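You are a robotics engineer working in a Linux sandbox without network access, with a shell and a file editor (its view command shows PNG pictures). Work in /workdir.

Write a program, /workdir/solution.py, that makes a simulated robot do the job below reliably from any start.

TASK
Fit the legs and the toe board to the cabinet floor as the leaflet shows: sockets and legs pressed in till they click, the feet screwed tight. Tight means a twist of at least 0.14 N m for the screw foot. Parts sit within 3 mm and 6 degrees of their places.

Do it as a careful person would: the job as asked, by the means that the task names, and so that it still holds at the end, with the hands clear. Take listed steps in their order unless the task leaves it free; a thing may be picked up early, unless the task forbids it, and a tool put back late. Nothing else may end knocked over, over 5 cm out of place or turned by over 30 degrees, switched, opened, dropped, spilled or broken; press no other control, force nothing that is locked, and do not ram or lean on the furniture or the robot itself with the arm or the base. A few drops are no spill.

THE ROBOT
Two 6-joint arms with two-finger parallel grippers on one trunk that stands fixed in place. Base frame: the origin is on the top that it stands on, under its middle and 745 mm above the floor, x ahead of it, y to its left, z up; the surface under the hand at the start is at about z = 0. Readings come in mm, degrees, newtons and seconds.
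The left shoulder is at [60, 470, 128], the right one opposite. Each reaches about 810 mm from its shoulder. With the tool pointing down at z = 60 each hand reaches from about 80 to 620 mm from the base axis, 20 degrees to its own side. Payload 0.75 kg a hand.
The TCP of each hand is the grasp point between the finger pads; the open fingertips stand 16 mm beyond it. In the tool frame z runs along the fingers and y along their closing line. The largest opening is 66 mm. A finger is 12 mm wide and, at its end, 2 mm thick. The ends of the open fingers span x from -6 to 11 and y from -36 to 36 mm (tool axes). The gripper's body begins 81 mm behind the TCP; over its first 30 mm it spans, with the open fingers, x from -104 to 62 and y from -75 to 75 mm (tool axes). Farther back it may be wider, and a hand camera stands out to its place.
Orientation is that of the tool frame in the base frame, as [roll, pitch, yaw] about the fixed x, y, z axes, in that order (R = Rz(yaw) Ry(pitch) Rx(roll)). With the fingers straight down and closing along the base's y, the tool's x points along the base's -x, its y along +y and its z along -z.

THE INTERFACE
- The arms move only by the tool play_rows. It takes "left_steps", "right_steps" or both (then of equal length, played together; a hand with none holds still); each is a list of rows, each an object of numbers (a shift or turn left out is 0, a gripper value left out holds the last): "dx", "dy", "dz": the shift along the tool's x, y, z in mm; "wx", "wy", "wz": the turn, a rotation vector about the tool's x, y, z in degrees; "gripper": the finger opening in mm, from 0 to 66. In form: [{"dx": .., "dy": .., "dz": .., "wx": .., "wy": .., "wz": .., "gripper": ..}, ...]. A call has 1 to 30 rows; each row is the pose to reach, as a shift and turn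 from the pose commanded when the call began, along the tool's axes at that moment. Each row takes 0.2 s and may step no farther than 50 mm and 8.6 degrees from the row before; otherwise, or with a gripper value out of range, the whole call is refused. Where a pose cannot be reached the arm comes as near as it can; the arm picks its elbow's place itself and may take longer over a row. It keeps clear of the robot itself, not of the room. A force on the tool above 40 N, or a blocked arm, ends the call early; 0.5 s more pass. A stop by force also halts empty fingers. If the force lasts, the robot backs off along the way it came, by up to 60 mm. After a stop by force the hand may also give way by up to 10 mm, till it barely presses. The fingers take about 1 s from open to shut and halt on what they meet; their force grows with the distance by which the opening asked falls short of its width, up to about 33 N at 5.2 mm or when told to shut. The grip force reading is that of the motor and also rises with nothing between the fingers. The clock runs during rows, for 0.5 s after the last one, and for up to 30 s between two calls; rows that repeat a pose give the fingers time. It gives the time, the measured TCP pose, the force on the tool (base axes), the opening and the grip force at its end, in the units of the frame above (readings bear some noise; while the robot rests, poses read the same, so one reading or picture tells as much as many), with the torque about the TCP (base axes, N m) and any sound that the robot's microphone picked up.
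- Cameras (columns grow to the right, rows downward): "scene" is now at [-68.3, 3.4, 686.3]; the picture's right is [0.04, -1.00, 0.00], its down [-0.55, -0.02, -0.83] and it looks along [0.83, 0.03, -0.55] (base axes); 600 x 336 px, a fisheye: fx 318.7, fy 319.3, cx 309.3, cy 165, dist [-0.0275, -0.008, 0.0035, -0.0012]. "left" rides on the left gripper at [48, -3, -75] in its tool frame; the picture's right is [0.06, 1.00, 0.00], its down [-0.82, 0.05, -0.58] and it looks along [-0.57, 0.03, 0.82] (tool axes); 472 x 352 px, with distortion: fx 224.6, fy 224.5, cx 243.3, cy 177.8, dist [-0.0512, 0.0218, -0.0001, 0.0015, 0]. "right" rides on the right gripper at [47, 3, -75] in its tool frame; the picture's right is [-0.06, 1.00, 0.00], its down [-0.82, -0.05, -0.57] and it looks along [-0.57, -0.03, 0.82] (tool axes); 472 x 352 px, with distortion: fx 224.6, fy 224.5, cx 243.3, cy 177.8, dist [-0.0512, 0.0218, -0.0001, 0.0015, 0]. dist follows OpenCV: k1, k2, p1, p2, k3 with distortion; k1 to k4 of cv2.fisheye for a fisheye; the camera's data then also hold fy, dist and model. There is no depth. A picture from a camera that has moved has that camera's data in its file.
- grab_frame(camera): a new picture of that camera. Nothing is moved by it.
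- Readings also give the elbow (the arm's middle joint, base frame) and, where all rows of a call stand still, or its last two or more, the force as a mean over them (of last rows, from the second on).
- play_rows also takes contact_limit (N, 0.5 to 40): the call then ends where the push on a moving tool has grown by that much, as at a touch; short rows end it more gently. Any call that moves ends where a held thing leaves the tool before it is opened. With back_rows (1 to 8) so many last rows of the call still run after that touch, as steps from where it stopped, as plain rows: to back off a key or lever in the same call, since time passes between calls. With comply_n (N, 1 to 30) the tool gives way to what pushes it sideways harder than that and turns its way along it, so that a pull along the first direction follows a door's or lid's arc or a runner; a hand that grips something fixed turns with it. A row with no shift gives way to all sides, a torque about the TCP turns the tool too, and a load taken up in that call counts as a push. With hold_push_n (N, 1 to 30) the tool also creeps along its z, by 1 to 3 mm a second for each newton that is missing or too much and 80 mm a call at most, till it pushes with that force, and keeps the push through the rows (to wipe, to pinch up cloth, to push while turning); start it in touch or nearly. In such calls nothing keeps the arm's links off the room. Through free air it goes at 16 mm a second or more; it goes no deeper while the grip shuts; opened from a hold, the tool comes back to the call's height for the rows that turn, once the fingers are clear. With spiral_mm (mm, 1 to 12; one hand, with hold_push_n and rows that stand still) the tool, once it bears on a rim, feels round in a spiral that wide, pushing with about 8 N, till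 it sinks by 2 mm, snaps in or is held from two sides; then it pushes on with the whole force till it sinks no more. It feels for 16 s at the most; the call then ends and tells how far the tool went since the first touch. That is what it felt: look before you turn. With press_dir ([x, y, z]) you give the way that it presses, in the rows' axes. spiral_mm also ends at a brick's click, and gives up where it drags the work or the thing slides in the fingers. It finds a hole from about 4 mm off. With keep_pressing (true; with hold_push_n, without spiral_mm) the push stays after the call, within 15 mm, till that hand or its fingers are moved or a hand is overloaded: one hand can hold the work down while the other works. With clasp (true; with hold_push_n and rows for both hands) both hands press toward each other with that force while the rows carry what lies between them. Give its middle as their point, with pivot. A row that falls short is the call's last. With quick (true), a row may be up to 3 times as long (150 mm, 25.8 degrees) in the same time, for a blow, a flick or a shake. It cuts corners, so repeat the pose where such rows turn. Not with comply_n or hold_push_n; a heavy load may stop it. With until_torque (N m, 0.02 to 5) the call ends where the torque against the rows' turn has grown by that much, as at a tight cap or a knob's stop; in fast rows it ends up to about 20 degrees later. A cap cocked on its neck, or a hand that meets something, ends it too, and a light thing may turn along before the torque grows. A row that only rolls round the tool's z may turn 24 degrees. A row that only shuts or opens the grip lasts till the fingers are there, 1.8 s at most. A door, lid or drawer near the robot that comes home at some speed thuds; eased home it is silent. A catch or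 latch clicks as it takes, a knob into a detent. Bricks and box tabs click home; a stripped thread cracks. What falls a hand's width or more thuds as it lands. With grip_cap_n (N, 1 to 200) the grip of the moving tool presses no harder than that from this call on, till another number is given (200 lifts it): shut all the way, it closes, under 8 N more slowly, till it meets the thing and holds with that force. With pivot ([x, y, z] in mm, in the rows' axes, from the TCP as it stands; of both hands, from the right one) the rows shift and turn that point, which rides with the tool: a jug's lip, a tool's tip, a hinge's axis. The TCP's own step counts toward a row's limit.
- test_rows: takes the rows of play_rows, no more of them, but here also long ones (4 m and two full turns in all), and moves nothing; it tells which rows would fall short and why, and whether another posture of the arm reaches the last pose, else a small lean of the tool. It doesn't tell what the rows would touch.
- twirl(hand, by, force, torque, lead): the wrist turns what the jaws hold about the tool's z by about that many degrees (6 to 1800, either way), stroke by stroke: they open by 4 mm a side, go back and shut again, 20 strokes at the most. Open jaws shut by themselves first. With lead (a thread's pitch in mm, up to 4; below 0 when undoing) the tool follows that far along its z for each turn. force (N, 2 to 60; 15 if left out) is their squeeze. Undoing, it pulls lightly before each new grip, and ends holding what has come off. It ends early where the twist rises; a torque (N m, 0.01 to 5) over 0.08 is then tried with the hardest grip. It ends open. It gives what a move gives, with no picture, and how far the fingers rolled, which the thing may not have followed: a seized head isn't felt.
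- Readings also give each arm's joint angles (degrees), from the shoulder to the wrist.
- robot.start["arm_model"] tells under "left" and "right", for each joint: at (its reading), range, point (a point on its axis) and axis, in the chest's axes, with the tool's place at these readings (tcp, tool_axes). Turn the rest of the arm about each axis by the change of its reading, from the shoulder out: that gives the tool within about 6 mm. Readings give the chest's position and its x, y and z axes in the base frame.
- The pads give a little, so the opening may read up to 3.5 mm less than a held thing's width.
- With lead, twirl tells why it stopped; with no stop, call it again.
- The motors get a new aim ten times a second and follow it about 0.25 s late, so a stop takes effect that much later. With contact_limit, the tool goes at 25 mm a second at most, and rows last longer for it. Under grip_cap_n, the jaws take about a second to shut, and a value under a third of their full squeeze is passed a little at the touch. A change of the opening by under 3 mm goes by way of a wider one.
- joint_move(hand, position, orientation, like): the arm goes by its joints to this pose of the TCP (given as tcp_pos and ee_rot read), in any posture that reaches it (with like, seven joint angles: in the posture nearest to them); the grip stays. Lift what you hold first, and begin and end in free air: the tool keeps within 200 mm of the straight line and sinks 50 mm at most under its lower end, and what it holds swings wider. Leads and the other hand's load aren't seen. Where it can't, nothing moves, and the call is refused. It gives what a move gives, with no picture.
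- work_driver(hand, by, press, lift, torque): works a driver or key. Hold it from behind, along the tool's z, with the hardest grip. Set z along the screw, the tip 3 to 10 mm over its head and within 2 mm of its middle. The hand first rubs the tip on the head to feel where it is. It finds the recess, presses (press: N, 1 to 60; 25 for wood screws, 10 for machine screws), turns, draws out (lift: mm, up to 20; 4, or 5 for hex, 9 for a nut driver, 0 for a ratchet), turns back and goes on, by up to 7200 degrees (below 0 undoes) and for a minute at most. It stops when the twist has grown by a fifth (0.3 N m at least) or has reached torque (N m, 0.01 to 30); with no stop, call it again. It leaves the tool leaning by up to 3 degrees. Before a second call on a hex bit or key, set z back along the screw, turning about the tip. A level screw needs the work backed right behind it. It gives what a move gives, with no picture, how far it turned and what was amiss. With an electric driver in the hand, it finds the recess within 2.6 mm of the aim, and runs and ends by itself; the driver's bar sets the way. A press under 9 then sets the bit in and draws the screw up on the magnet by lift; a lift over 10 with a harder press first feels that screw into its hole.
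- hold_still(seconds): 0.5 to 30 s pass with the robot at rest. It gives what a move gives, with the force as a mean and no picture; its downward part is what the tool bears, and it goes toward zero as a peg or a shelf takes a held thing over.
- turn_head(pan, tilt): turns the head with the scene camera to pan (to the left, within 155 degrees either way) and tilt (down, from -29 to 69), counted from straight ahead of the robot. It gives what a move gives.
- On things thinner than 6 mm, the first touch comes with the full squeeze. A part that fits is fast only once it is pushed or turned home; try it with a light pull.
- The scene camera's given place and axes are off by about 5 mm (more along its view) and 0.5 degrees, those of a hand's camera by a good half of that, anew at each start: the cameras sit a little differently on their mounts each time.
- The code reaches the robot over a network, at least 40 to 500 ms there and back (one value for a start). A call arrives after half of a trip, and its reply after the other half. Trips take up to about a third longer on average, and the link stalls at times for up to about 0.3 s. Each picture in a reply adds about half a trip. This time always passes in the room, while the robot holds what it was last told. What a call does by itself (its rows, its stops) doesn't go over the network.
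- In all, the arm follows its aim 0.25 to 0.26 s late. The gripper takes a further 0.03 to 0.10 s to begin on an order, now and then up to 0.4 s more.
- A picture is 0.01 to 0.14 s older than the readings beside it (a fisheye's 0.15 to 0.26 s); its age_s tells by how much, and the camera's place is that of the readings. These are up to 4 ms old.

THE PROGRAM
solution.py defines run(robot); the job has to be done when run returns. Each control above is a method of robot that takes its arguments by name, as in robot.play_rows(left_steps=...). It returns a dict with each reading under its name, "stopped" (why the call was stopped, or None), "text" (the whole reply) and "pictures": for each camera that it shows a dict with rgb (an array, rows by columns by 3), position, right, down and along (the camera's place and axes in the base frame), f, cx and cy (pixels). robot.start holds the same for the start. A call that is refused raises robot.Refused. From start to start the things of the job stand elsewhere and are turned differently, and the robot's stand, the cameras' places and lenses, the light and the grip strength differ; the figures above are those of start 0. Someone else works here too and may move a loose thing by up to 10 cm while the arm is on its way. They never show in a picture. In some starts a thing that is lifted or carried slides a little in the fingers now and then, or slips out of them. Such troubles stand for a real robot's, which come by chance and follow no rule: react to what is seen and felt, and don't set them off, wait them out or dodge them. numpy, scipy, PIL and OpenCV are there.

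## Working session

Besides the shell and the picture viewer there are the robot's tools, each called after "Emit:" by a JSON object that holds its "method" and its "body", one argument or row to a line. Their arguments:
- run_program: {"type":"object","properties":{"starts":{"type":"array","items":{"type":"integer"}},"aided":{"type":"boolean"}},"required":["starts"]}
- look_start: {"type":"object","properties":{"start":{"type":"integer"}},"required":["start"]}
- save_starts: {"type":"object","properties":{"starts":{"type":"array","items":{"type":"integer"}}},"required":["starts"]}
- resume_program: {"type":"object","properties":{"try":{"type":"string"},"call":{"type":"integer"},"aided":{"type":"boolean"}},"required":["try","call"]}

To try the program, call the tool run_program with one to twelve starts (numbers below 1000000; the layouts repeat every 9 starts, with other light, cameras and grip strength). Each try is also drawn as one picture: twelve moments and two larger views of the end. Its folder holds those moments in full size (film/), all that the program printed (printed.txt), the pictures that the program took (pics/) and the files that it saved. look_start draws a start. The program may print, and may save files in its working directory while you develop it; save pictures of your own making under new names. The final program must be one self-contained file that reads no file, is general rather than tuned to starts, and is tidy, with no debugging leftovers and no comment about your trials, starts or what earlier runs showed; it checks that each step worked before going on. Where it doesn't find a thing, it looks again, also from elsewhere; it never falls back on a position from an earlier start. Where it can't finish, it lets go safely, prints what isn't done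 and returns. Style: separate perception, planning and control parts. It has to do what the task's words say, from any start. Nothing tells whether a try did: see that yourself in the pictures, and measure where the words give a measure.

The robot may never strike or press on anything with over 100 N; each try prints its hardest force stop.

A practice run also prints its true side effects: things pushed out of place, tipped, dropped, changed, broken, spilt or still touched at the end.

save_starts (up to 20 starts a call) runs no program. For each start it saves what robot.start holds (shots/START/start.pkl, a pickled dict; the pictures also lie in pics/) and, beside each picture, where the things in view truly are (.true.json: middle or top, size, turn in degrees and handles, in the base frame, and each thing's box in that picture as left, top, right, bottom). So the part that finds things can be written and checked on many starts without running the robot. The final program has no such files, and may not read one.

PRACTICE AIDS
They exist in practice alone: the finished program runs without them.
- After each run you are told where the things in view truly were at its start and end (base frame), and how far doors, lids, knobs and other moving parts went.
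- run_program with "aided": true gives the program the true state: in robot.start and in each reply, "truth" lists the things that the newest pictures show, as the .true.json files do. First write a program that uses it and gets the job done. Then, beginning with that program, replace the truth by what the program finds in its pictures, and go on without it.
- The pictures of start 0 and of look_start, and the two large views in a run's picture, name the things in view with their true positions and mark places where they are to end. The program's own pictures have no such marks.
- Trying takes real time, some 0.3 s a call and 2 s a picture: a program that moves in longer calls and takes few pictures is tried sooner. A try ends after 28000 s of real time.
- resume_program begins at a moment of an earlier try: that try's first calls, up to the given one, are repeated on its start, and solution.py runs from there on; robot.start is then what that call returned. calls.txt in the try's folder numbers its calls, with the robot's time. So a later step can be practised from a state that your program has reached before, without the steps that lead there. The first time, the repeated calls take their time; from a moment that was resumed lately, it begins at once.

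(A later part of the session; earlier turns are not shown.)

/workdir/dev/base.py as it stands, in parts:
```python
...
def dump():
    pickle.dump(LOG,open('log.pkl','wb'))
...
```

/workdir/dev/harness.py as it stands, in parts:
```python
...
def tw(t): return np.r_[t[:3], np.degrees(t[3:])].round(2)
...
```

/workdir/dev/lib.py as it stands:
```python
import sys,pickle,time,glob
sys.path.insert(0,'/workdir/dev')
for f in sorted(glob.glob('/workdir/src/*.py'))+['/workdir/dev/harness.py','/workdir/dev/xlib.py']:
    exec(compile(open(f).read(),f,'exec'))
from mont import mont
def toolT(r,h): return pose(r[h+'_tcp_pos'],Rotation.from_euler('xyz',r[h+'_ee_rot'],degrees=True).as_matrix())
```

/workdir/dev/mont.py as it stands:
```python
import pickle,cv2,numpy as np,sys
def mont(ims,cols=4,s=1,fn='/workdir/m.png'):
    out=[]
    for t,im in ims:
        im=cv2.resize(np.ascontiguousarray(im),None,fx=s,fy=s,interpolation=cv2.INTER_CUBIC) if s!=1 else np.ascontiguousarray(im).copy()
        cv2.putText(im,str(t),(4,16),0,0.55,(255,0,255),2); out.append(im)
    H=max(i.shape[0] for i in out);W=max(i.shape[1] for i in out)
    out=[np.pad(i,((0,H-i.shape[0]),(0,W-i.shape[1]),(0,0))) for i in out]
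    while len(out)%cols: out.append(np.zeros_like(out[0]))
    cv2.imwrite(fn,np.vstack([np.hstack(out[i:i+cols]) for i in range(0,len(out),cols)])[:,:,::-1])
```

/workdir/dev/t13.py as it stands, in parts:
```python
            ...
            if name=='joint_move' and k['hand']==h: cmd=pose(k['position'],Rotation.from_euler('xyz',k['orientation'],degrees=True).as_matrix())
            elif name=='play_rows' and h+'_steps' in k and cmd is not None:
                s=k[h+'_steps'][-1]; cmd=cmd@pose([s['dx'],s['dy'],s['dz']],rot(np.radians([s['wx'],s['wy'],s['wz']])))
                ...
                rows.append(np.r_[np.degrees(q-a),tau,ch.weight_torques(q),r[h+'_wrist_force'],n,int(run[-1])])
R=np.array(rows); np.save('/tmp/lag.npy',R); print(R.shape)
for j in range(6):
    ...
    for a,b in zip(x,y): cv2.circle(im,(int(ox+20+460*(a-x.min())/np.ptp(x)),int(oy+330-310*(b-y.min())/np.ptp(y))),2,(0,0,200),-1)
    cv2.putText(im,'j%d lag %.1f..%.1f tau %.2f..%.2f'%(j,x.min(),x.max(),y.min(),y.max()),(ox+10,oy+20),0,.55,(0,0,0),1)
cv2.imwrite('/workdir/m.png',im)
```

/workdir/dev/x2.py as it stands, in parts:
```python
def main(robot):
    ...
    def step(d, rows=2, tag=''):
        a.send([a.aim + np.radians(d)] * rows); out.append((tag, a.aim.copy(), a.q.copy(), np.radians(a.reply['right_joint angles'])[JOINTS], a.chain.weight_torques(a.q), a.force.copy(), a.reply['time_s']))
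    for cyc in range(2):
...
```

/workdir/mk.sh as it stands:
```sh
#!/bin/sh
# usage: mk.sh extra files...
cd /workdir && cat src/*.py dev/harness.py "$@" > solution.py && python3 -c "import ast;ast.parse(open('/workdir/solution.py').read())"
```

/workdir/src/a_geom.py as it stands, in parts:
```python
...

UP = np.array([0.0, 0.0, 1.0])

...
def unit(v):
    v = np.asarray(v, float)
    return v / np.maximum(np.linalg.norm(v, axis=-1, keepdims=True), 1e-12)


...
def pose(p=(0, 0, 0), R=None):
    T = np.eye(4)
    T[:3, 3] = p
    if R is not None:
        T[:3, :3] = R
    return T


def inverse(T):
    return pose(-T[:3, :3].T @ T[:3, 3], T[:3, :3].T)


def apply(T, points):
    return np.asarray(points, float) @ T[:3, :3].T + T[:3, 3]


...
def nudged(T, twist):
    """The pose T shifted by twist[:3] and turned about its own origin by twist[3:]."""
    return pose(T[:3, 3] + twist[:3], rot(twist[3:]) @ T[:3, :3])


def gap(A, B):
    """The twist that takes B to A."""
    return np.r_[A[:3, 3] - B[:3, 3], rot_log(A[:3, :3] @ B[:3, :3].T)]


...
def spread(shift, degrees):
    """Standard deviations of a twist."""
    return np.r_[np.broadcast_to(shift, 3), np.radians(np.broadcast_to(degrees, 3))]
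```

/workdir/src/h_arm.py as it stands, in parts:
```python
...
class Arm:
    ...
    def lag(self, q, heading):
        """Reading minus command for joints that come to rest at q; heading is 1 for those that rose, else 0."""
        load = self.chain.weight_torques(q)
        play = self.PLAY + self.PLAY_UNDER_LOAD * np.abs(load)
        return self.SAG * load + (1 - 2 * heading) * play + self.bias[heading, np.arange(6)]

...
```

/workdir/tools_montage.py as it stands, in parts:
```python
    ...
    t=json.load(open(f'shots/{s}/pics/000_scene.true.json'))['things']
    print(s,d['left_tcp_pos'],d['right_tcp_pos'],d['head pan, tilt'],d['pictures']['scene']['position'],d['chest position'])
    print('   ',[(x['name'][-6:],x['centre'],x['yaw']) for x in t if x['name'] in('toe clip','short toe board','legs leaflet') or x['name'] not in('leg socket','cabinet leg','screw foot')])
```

View /workdir/m.png

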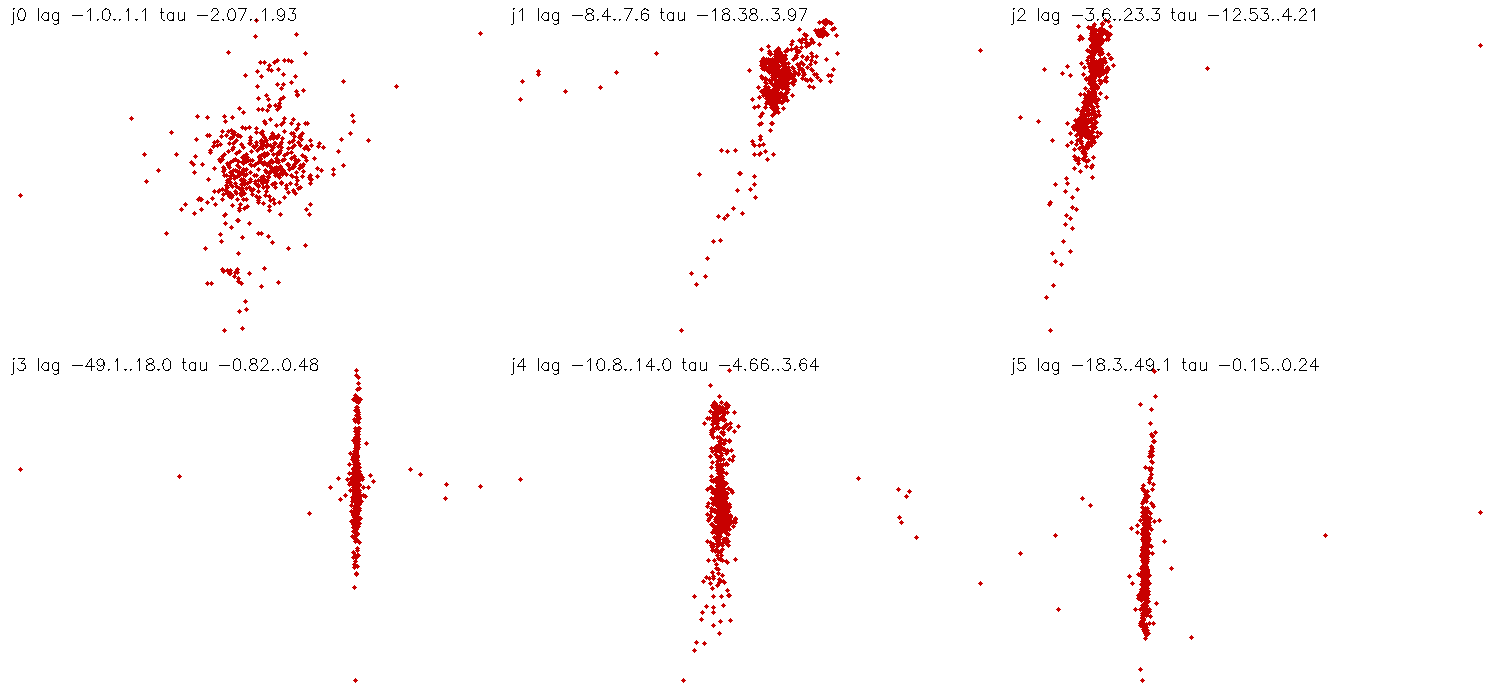

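```bash
cd /workdir/dev; cat > t14.py <<'E'
from lib import *
R=np.load('/tmp/lag.npy'); bad=(np.abs(R[:,3])>2.5)|(np.abs(R[:,5])>2.5)|(np.abs(R[:,4])>5); print(R[bad][:,[0,1,2,3,4,5,18,19,20,21,22]]); R=R[~bad]
for j in range(6):
    X=np.c_[R[:,6+j],R[:,12+j],np.ones(len(R))]; c=np.linalg.lstsq(X,R[:,j],rcond=None)[0]
    print(j,'lag = %.3f*tau %+.3f*grav %+.3f'%tuple(c),'resid',(R[:,j]-X@c).std().round(3))
im=np.full((700,1500,3),255,np.uint8)
for j in range(6):
    x,y=R[:,j],R[:,6+j]; ox,oy=(j%3)*500,(j//3)*350
    for a,b,f in zip(x,y,R[:,20]): cv2.circle(im,(int(ox+20+460*(a-x.min())/np.ptp(x)),int(oy+330-310*(b-y.min())/np.ptp(y))),2,(0,0,200) if f>8 else (150,0,0),-1)
    cv2.putText(im,'j%d lag %.1f..%.1f tau %.2f..%.2f'%(j,x.min(),x.max(),y.min(),y.max()),(ox+10,oy+20),0,.55,(0,0,0),1)
cv2.imwrite('/workdir/m.png',im)
l=pickle.load(open('/workdir/runs/010_start2/log.pkl','rb'))
for n,name,k,r in l:
    if 46<=n<=53 and name=='play_rows': print(n,len(k['right_steps']),list(k['right_steps'][-1].values()),r['right_tcp_pos'],r['right_wrist_force'],r['right_joint angles'])
E
python3 t14.py
```

```text
[[  0.24   0.11  -0.32  -3.81   0.84   3.93   0.9   -1.     3.7   60.     0.  ]
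 [  0.28   0.13  -0.29  -2.59   0.75   2.82   1.2   -1.2    3.2   61.     0.  ]
 [ -0.03  -0.26  -0.28   7.86  -0.    -7.94  -1.9   -1.     5.    67.     1.  ]
 [  0.    -0.93  -0.85  18.04  -0.09 -18.29  -5.3    0.6   11.5   68.     1.  ]
 [  0.27  -1.2   -1.53  13.21  -0.34 -13.07   0.5   -3.1   10.3   69.     1.  ]
 [  0.7   -1.39  -1.83   9.37  -0.62  -9.11   3.4   -4.6    9.3   70.     1.  ]
 [  0.3   -5.58  -3.61  13.01   9.67 -12.71   0.6    0.4    2.9   87.     2.  ]
 [  0.3   -6.81  -2.51   2.58   9.79  -2.21   0.9    1.     3.6   89.     2.  ]
 [  0.04  -8.39  -1.69  -0.4   10.61   0.52   1.6   -1.9    4.9   90.     2.  ]
 [  0.34  -8.3   -0.67  -0.19  10.19   0.44  -5.     1.6    2.7   91.     2.  ]
 [  0.16  -7.77  -0.83  -1.     9.63   1.16  -4.8    1.5   -0.3   92.     2.  ]
 [ -0.09  -7.74  -1.11  -2.34  10.07   2.14  -4.6    0.6    0.    93.     2.  ]
 [  0.2   -3.67  -2.16 -25.86   7.47  26.47   1.4    2.3   -4.3   95.     2.  ]
 [  0.28   7.57   7.33 -49.06 -10.77  49.06   1.8    2.    -4.9   97.     2.  ]
 [ -1.03  -5.03  23.27  -6.83  14.01   6.88 -12.9   11.6    0.4   98.     2.  ]]
0 lag = 0.084*tau +0.000*grav +0.061 resid 0.148
1 lag = 0.204*tau +0.026*grav +0.629 resid 0.485
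2 lag = 0.167*tau +0.074*grav +0.271 resid 0.359
3 lag = 0.224*tau +0.342*grav +0.005 resid 0.309
4 lag = 0.034*tau +0.241*grav -0.058 resid 0.331
5 lag = 3.418*tau +22.972*grav +0.075 resid 0.379
46 7 [39.1832, 10.5197, 96.1574, -0.817, 1.2882, -0.9188, 66.0] [553.5, -149.9, 85.9] [1.8, 1.9, 4.2] [33.8, 34.9, 0.0, 68.6, -3.0, 54.2, -3.4]
48 5 [14.3358, 3.6142, 33.2741, -0.2752, -0.0311, 0.2132] [552.0, -148.7, 49.7] [1.3, 0.8, 3.3] [33.9, 36.9, 0.0, 72.2, -3.0, 48.5, -2.9]
49 2 [2.9351, -0.395, 3.5204, 0.002, 0.0232, 0.0029] [551.1, -148.8, 45.3] [1.8, 1.1, 3.3] [33.9, 37.1, 0.0, 72.7, -2.9, 47.8, -2.9]
50 2 [0.5758, -1.0691, -0.1642, 0.0049, 0.0042, 0.0015] [550.4, -150.7, 42.1] [3.0, 2.8, 2.3] [33.8, 37.1, 0.0, 73.2, -2.9, 47.5, -3.0]
51 2 [-2.2073, -0.194, -2.5801, 0.0006, -0.0177, -0.001] [549.6, -151.8, 41.6] [-1.9, -1.3, 0.0] [33.7, 37.1, 0.0, 73.3, -2.8, 47.9, -3.1]
52 2 [0.0, 0.0, 0.0, 0.0, 0.0, 0.0, 0.0] [549.4, -152.1, 41.4] [-2.3, -0.2, 0.9] [33.7, 37.1, 0.0, 73.2, -2.9, 48.0, -3.2]
```

View /workdir/m.png

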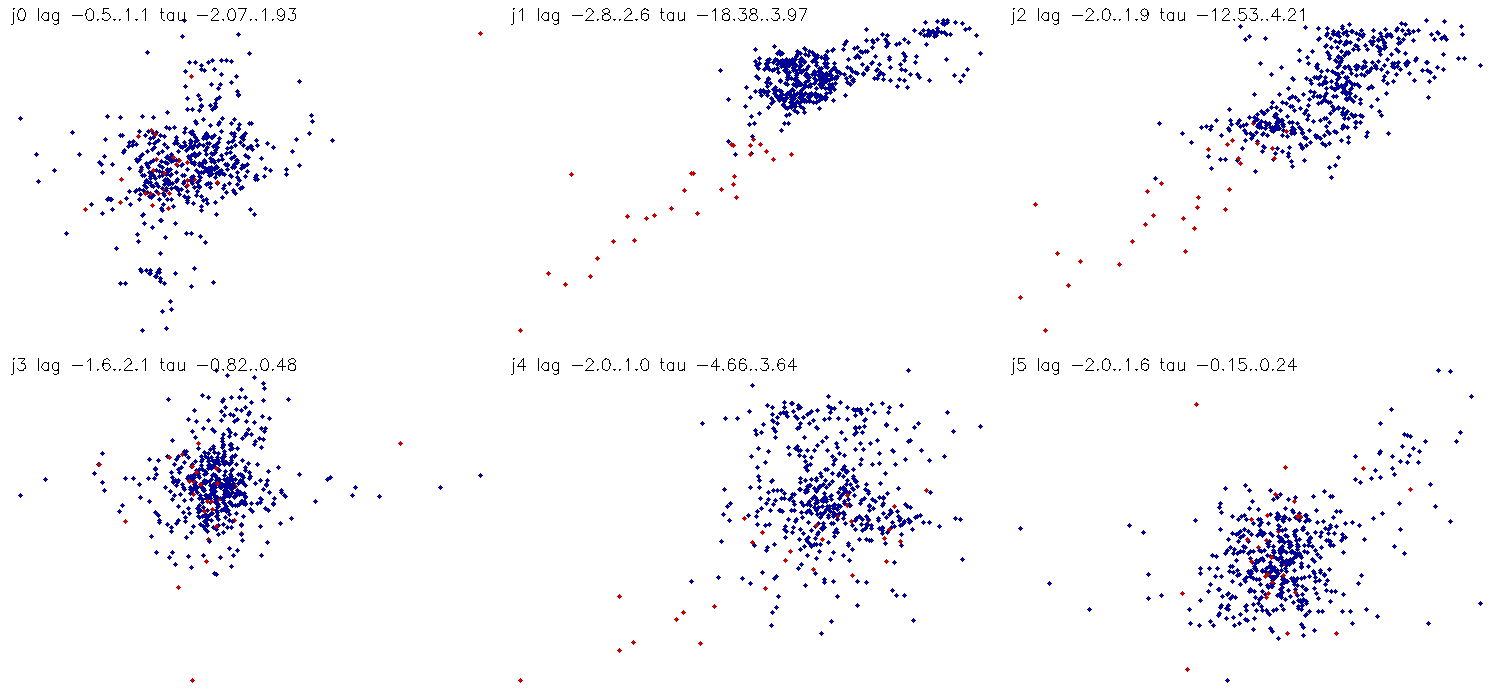

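```bash
cd /workdir; cp -r src /tmp/src_old; cat > src/f_kin.py <<'E'
# ======================================================================================
# Planning: an arm's kinematics, as read and as the hand camera shows them to be
# ======================================================================================

JOINTS = [0, 1, 3, 4, 5, 6]
LEVER = np.array([1, 1, 1, 200, 200, 200.0])  # weighs turns against shifts


def dot(a, b):
    return (a * b).sum(-1)


def mix(a, b, angle):
    return a * np.cos(angle)[..., None] + b * np.sin(angle)[..., None]


class Chain:
    """Waist, shoulder, elbow and a ball wrist. Joint angles and poses may come in arrays.

    errors holds the joints' offsets, a twist of the tool and a twist of the shoulder; cov is their covariance.
    """

    FIRST_DOUBT = np.r_[np.radians([1.5, 0.7, 0.7, 3.5, 3.5, 3.5]), spread(3.5, 1.0), spread(8, 0.6)]
    DRIFT = np.r_[np.zeros(6), spread(0.2, 0.12), spread(0.5, 0.0)]

    def __init__(self, start, hand):
        model = start["arm_model"][hand]
        shoulder, elbow, wrist = np.array(model["point"])[[1, 3, 5]]
        self.shoulder = shoulder + start["chest position"]
        self.upper, self.fore, self.reach = np.linalg.norm([elbow - shoulder, wrist - elbow, model["tcp"] - wrist], axis=1)
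        self.bend = math.radians(model["at"][3]) - math.acos(unit(elbow - shoulder) @ unit(wrist - elbow))
        self.errors, self.cov = np.zeros(18), np.diag(self.FIRST_DOUBT ** 2)

    def links(self, q):
        """The tool's pose as the robot reads it, and each joint's point and axis."""
        waist, lift, fold, twist, pitch, roll = np.moveaxis(q, -1, 0)
        out, side = mix(AHEAD, LEFT, -waist), mix(LEFT, AHEAD, waist)
        fore, under = mix(UP, out, lift + fold), mix(out, -UP, lift + fold)
        elbow = self.shoulder + self.upper * mix(UP, out, lift + self.bend)
        wrist = elbow + self.fore * fore
        hinge = mix(side, under, twist)
        z = mix(fore, mix(under, -side, twist), pitch)
        y = mix(hinge, np.cross(hinge, z), roll)
        T = np.zeros(z.shape[:-1] + (4, 4))
        T[..., :3, :], T[..., 3, 3] = np.stack([np.cross(y, z), y, z, wrist + self.reach * z], -1), 1
        points = np.broadcast_arrays(self.shoulder, self.shoulder, elbow, wrist, wrist, wrist)
        return T, np.stack(points, -2), np.stack(np.broadcast_arrays(-UP, side, side, -fore, hinge, -z), -2)

    def jacobian(self, q):
        T, points, axes = self.links(q)
        return T, np.vstack([np.cross(axes, T[:3, 3] - points).T, axes.T])

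    def ends(self):
        base = nudged(pose(self.shoulder), self.errors[12:]) @ pose(-self.shoulder)
        return base, nudged(np.eye(4), self.errors[6:12])

    def tool(self, q):
        """Where the tool truly is at the joint readings q."""
        base, tip = self.ends()
        return base @ self.links(q + self.errors[:6])[0] @ tip

    def solve(self, T):
        """The joint readings, elbow up, at which the tool truly is at T; NaN where it is out of reach."""
        base, tip = self.ends()
        T = inverse(base) @ T @ inverse(tip)
        y, z = T[..., :3, 1], T[..., :3, 2]
        wrist = T[..., :3, 3] - self.reach * z - self.shoulder
        span, waist = np.linalg.norm(wrist, axis=-1), -np.arctan2(wrist[..., 1], wrist[..., 0])
        with np.errstate(invalid="ignore"):
            fold = self.bend + np.arccos((span ** 2 - self.upper ** 2 - self.fore ** 2) / (2 * self.upper * self.fore))
            rise = np.arccos((span ** 2 + self.upper ** 2 - self.fore ** 2) / (2 * self.upper * span))
        lift = np.arccos(wrist[..., 2] / span) - rise - self.bend
        out, side = mix(AHEAD, LEFT, -waist), mix(LEFT, AHEAD, waist)
        fore, under = mix(UP, out, lift + fold), mix(out, -UP, lift + fold)
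        twist, pitch = np.arctan2(-dot(z, side), dot(z, under)), np.arccos(np.clip(dot(z, fore), -1, 1))
        hinge = mix(side, under, twist)
        roll = np.arctan2(dot(y, np.cross(hinge, z)), dot(y, hinge))
        return np.stack([waist, lift, fold, twist, pitch, roll], -1) - self.errors[:6]

    def skeleton(self, q):
        """True places of the shoulder, the upper arm's knee, the elbow and the wrist."""
        q = q + self.errors[:6]
        points = self.links(q)[1][..., :4, :].copy()
        points[..., 1, :] += self.upper * math.cos(self.bend) * mix(UP, mix(AHEAD, LEFT, -q[..., 0]), q[..., 1])
        return apply(self.ends()[0], points)

    def slopes(self, q):
        T, J = self.jacobian(q + self.errors[:6])
        base = np.eye(6)
        base[:3, 3:] = np.cross(np.eye(3), T[:3, 3] - self.shoulder).T
        return np.hstack([J, np.kron(np.eye(2), T[:3, :3]), base])

    def tool_cov(self, q):
        H = self.slopes(q)
        return H @ self.cov @ H.T

    def drift(self, distance):
        self.cov += np.diag(self.DRIFT ** 2) * np.clip(distance / 150, 0.1, 1.0)

    def learn(self, q, T, cov):
        """Takes in a fitted tool pose with its covariance; the fit began from tool(q) and tool_cov(q)."""
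        before = self.tool_cov(q)
        gain = self.cov @ self.slopes(q).T @ np.linalg.inv(before)
        for _ in range(3):
            self.errors += gain @ gap(T, self.tool(q))
        self.cov -= gain @ (before - cov) @ gain.T

    def weight_torques(self, q):
        """About what gravity asks of each joint, in N m."""
        T, points, axes = self.links(q)
        elbow, wrist = points[2], points[4]
        middles = np.array([(self.shoulder + elbow) / 2, (2 * elbow + wrist) / 3, (elbow + 5 * wrist) / 6, T[:3, 3] - 115 * T[:3, 2]])
        masses = np.array([0.58, 0.36, 0.29, 0.65]) * (np.array([2, 3, 4, 6]) > np.arange(6)[:, None])
        arms = (masses[..., None] * (middles - points[:, None])).sum(1)
        return dot(np.cross(arms, -9.81e-3 * UP), axes)


E
sed -i 's/^UP = np.array(\[0.0, 0.0, 1.0\])/AHEAD, LEFT, UP = np.eye(3)/' src/a_geom.py
cd dev; cat > t15.py <<'E'
from lib import *
for run in ('010_start0','010_start1','010_start2','010_start3','006_start5','006_start7'):
    st=pickle.load(open(f'/workdir/shots/{run[-1]}/start.pkl','rb')); l=pickle.load(open(f'/workdir/runs/{run}/log.pkl','rb'))
    for h in ('left','right'):
        ch=Chain(st,h); E=[];Q=[]
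        for n,name,k,r in l:
            if name=='play_rows':
                q=np.radians(r[h+'_joint angles'])[JOINTS]; T=toolT(r,h); E.append(tw(gap(T,ch.links(q)[0]))); Q.append(np.degrees(ch.solve(T)-q))
        E=np.array(E); print(run,h,ch.shoulder,round(ch.upper,2),round(ch.fore,2),round(ch.reach,2),np.degrees(ch.bend).round(3),'mean',E.mean(0),'sd',E.std(0),np.median(Q,0))
E
python3 t15.py
```

```text
010_start0 left [ 59.9 470.1 127.8] 305.84 300.07 199.78 11.223 mean [ 0.06 -0.05  0.29 -0.03 -0.01  0.05] sd [0.27 0.23 0.36 0.06 0.06 0.05] [ 0.   -0.02 -0.01 -0.01 -0.    0.05]
010_start0 right [  59.9 -469.9  127.8] 305.93 299.97 199.72 11.225 mean [  0.17 446.4    0.24   4.04  -0.07  60.96] sd [  0.18 158.61   0.21   0.66   0.05  14.69] [-56.19  -0.03  -0.    -4.14  -0.05   0.74]
010_start1 left [ 59.9 470.1 128. ] 305.91 300.02 199.68 11.209 mean [ 0.21 -0.16 -0.04 -0.02 -0.04  0.02] sd [0.24 0.25 0.28 0.06 0.07 0.05] [ 0.02  0.02 -0.01  0.   -0.05  0.03]
010_start1 right [  59.9 -469.9  128. ] 305.93 300.04 199.72 11.21 mean [  0.2  491.34  -0.01   4.17  -0.07  61.64] sd [  0.23 186.91   0.26   1.18   0.05  18.63] [-57.13   0.01   0.02  -3.48  -0.08  -1.94]
010_start2 left [ 60.1 470.  127.9] 305.92 300.08 199.78 11.216 mean [ 0.24 -0.    0.08  0.   -0.08  0.09] sd [0.21 0.13 0.17 0.03 0.04 0.04] [ 0.01 -0.   -0.02  0.04 -0.07  0.11]
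010_start2 right [  60.1 -470.   127.9] 305.9 300.06 199.82 11.213 mean [ -0.11 664.86   0.16  -8.86  -0.06  78.99] sd [  0.25 208.16   0.35   2.52   0.06  20.73] [-71.02  -0.05   0.06   5.98  -0.05   6.91]
010_start3 left [ 60.  469.9 128. ] 305.88 300.03 199.78 11.226 mean [ 0.05  0.08  0.13 -0.03 -0.05  0.02] sd [0.2  0.23 0.29 0.04 0.06 0.05] [-0.03 -0.04  0.02  0.04 -0.07 -0.02]
010_start3 right [  60.  -470.1  128. ] 305.93 300.03 199.82 11.223 mean [ -0.07 639.6   -0.02   2.84  -0.03  58.23] sd [  0.23 223.7    0.33   1.9    0.06  21.09] [-81.84  -0.01   0.04   0.75  -0.05  -7.31]Traceback (most recent call last):
  File "/workdir/dev/t15.py", line 6, in <module>
    for n,name,k,r in l:
        ^^^^^^^^^^
ValueError: not enough values to unpack (expected 4, got 2)
```

```bash
cd /workdir/dev; python3 - <<'E'
import pickle
s=pickle.load(open('/workdir/shots/0/start.pkl','rb'))
print(s['arm_model']['right'])
E
sed -i "s/q=np.radians(r\[h+'_joint angles'\])\[JOINTS\];/q=np.radians(r[h+'_joint angles'])[JOINTS]*([1]*6 if h=='left' else [-1,1,1,-1,1,-1]);/; s/,'006_start5','006_start7'//" t15.py; python3 t15.py
```

```text
{'at': [37.38, -7.01, 0.0, 93.1, -0.01, 94.74, 37.17], 'range': [[-175.0, 175.0], [-104.0, 70.0], [0.0, 0.0], [2.0, 178.0], [-175.0, 175.0], [-105.0, 126.0], [-175.0, 175.0]], 'point': [[60.0, -470.0, -48.0], [60.0, -470.0, 0.0], [60.0, -470.0, 0.0], [77.9, -456.3, 305.1], [236.4, -335.2, 318.7], [315.7, -274.6, 325.5], [314.5, -275.5, 220.8]], 'axis': [[0.0, 0.0, 1.0], [-0.6071, 0.7946, 0.0], [0.0, 0.0, 0.0], [-0.6071, 0.7946, 0.0], [0.7927, 0.6057, 0.0682], [-0.6071, 0.7946, -0.0001], [-0.0115, -0.0089, -0.9999]], 'slides': [False, False, False, False, False, False, False], 'tcp': [313.5, -276.4, 125.8], 'tool_axes': [[-0.9999, -0.0028, 0.0107],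 [-0.0029, 1.0, -0.0089], [-0.0107, -0.0089, -0.9999]]}
010_start0 left [ 59.9 470.1 127.8] 305.84 300.07 199.78 11.223 mean [ 0.06 -0.05  0.29 -0.03 -0.01  0.05] sd [0.27 0.23 0.36 0.06 0.06 0.05] [ 0.   -0.02 -0.01 -0.01 -0.    0.05]
010_start0 right [  59.9 -469.9  127.8] 305.93 299.97 199.72 11.225 mean [ 0.17 -0.09  0.24  0.03 -0.05 -0.03] sd [0.18 0.25 0.21 0.06 0.05 0.07] [ 0.02 -0.03 -0.   -0.02 -0.05 -0.  ]
010_start1 left [ 59.9 470.1 128. ] 305.91 300.02 199.68 11.209 mean [ 0.21 -0.16 -0.04 -0.02 -0.04  0.02] sd [0.24 0.25 0.28 0.06 0.07 0.05] [ 0.02  0.02 -0.01  0.   -0.05  0.03]
010_start1 right [  59.9 -469.9  128. ] 305.93 300.04 199.72 11.21 mean [ 0.2   0.01 -0.01  0.06 -0.04 -0.02] sd [0.23 0.26 0.26 0.05 0.04 0.05] [ 0.02  0.01  0.02 -0.06 -0.08  0.03]
010_start2 left [ 60.1 470.  127.9] 305.92 300.08 199.78 11.216 mean [ 0.24 -0.    0.08  0.   -0.08  0.09] sd [0.21 0.13 0.17 0.03 0.04 0.04] [ 0.01 -0.   -0.02  0.04 -0.07  0.11]
010_start2 right [  60.1 -470.   127.9] 305.9 300.06 199.82 11.213 mean [-0.11  0.08  0.16  0.05 -0.03 -0.04] sd [0.25 0.27 0.35 0.05 0.05 0.05] [-0.02 -0.05  0.06  0.01 -0.05 -0.07]
010_start3 left [ 60.  469.9 128. ] 305.88 300.03 199.78 11.226 mean [ 0.05  0.08  0.13 -0.03 -0.05  0.02] sd [0.2  0.23 0.29 0.04 0.06 0.05] [-0.03 -0.04  0.02  0.04 -0.07 -0.02]
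010_start3 right [  60.  -470.1  128. ] 305.93 300.03 199.82 11.223 mean [-0.07  0.08 -0.02  0.03 -0.01 -0.05] sd [0.23 0.23 0.33 0.05 0.05 0.05] [-0.01 -0.01  0.04  0.03 -0.05 -0.1 ]
```

```bash
cd /workdir/dev; cat > t16.py <<'E'
from lib import *
import os
ims=[]; S=[]
for f in sorted(glob.glob('/workdir/runs/*/log.pkl')):
    l=pickle.load(open(f,'rb'))
    for e in l:
        r=e[-1]
        if isinstance(r,dict) and 'scene' in (r.get('pictures') or {}):
            p=r['pictures']['scene']; print(f,e[0] if len(e)>2 else '',np.round(p['along'],2),[(t['centre'],t['size'],t['yaw'],t['tilt'],t['foot_top_z']) for t in r.get('truth',[]) if 'leaflet' in t['name']]); S.append((f,p,r.get('truth'))); break
pickle.dump(S,open('/tmp/scenes.pkl','wb'))
mont([(f[14:24],cv2.resize(p['rgb'],None,fx=1.6,fy=1.6,interpolation=cv2.INTER_CUBIC)) for f,p,t in S[-4:]],2,1)
E
python3 t16.py
```

```text
/workdir/runs/010_start6/log.pkl 2 [ 0.57  0.06 -0.82] [([179.0, 187.0, 133.0], [420.0, 193.0, 265.0], 88.0, 0, [0.0, 265.0])]
```

View /workdir/m.png

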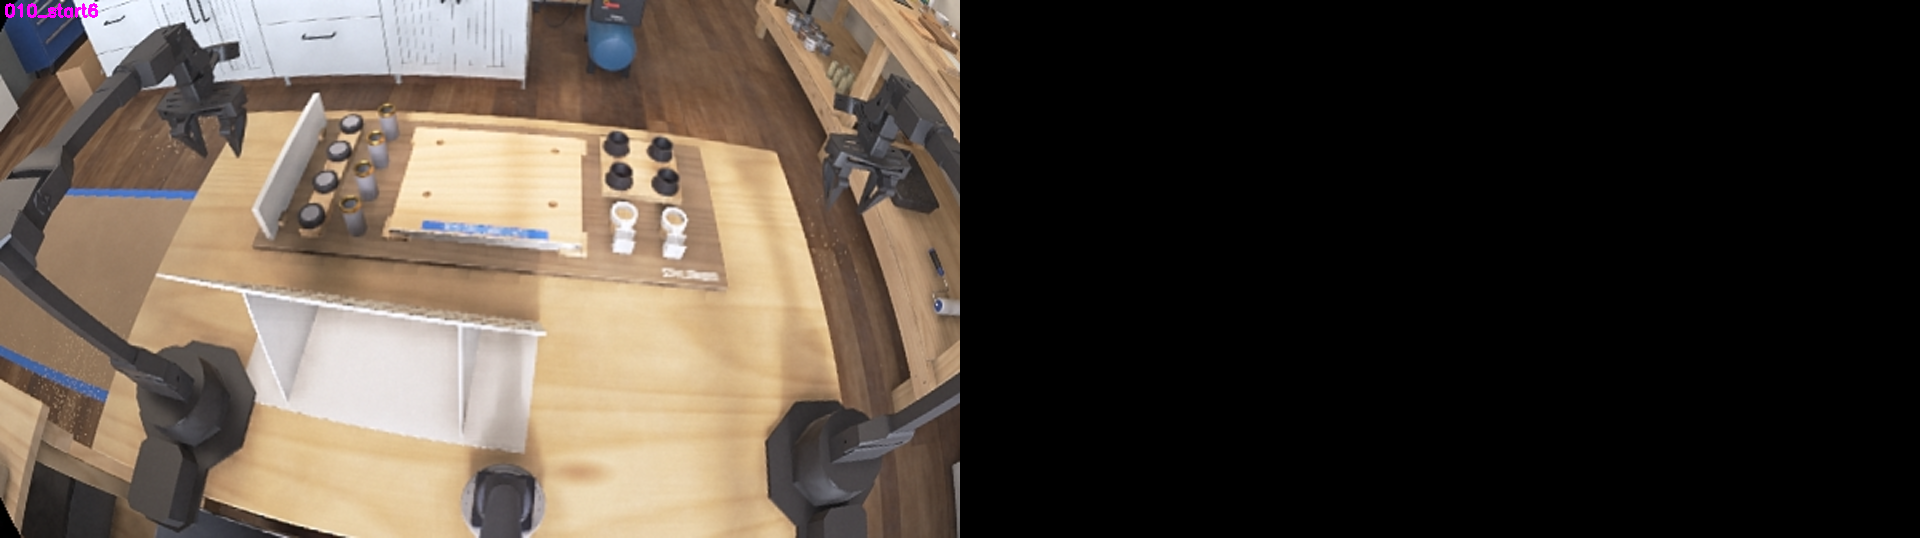

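```bash
cd /workdir; cat > dev/x6.py <<'E'


def main(robot):
    for pan, tilt in ((6, 55), (14, 48)):
        robot.turn_head(pan=pan, tilt=tilt); robot.hold_still(seconds=0.5); robot.grab_frame(camera='scene')
    print(robot.start['left_tcp_pos'], robot.start['right_tcp_pos'], robot.start['left_joint angles'], robot.start['right_joint angles'])
E
./mk.sh dev/x6.py
```

```text
(no output)
```

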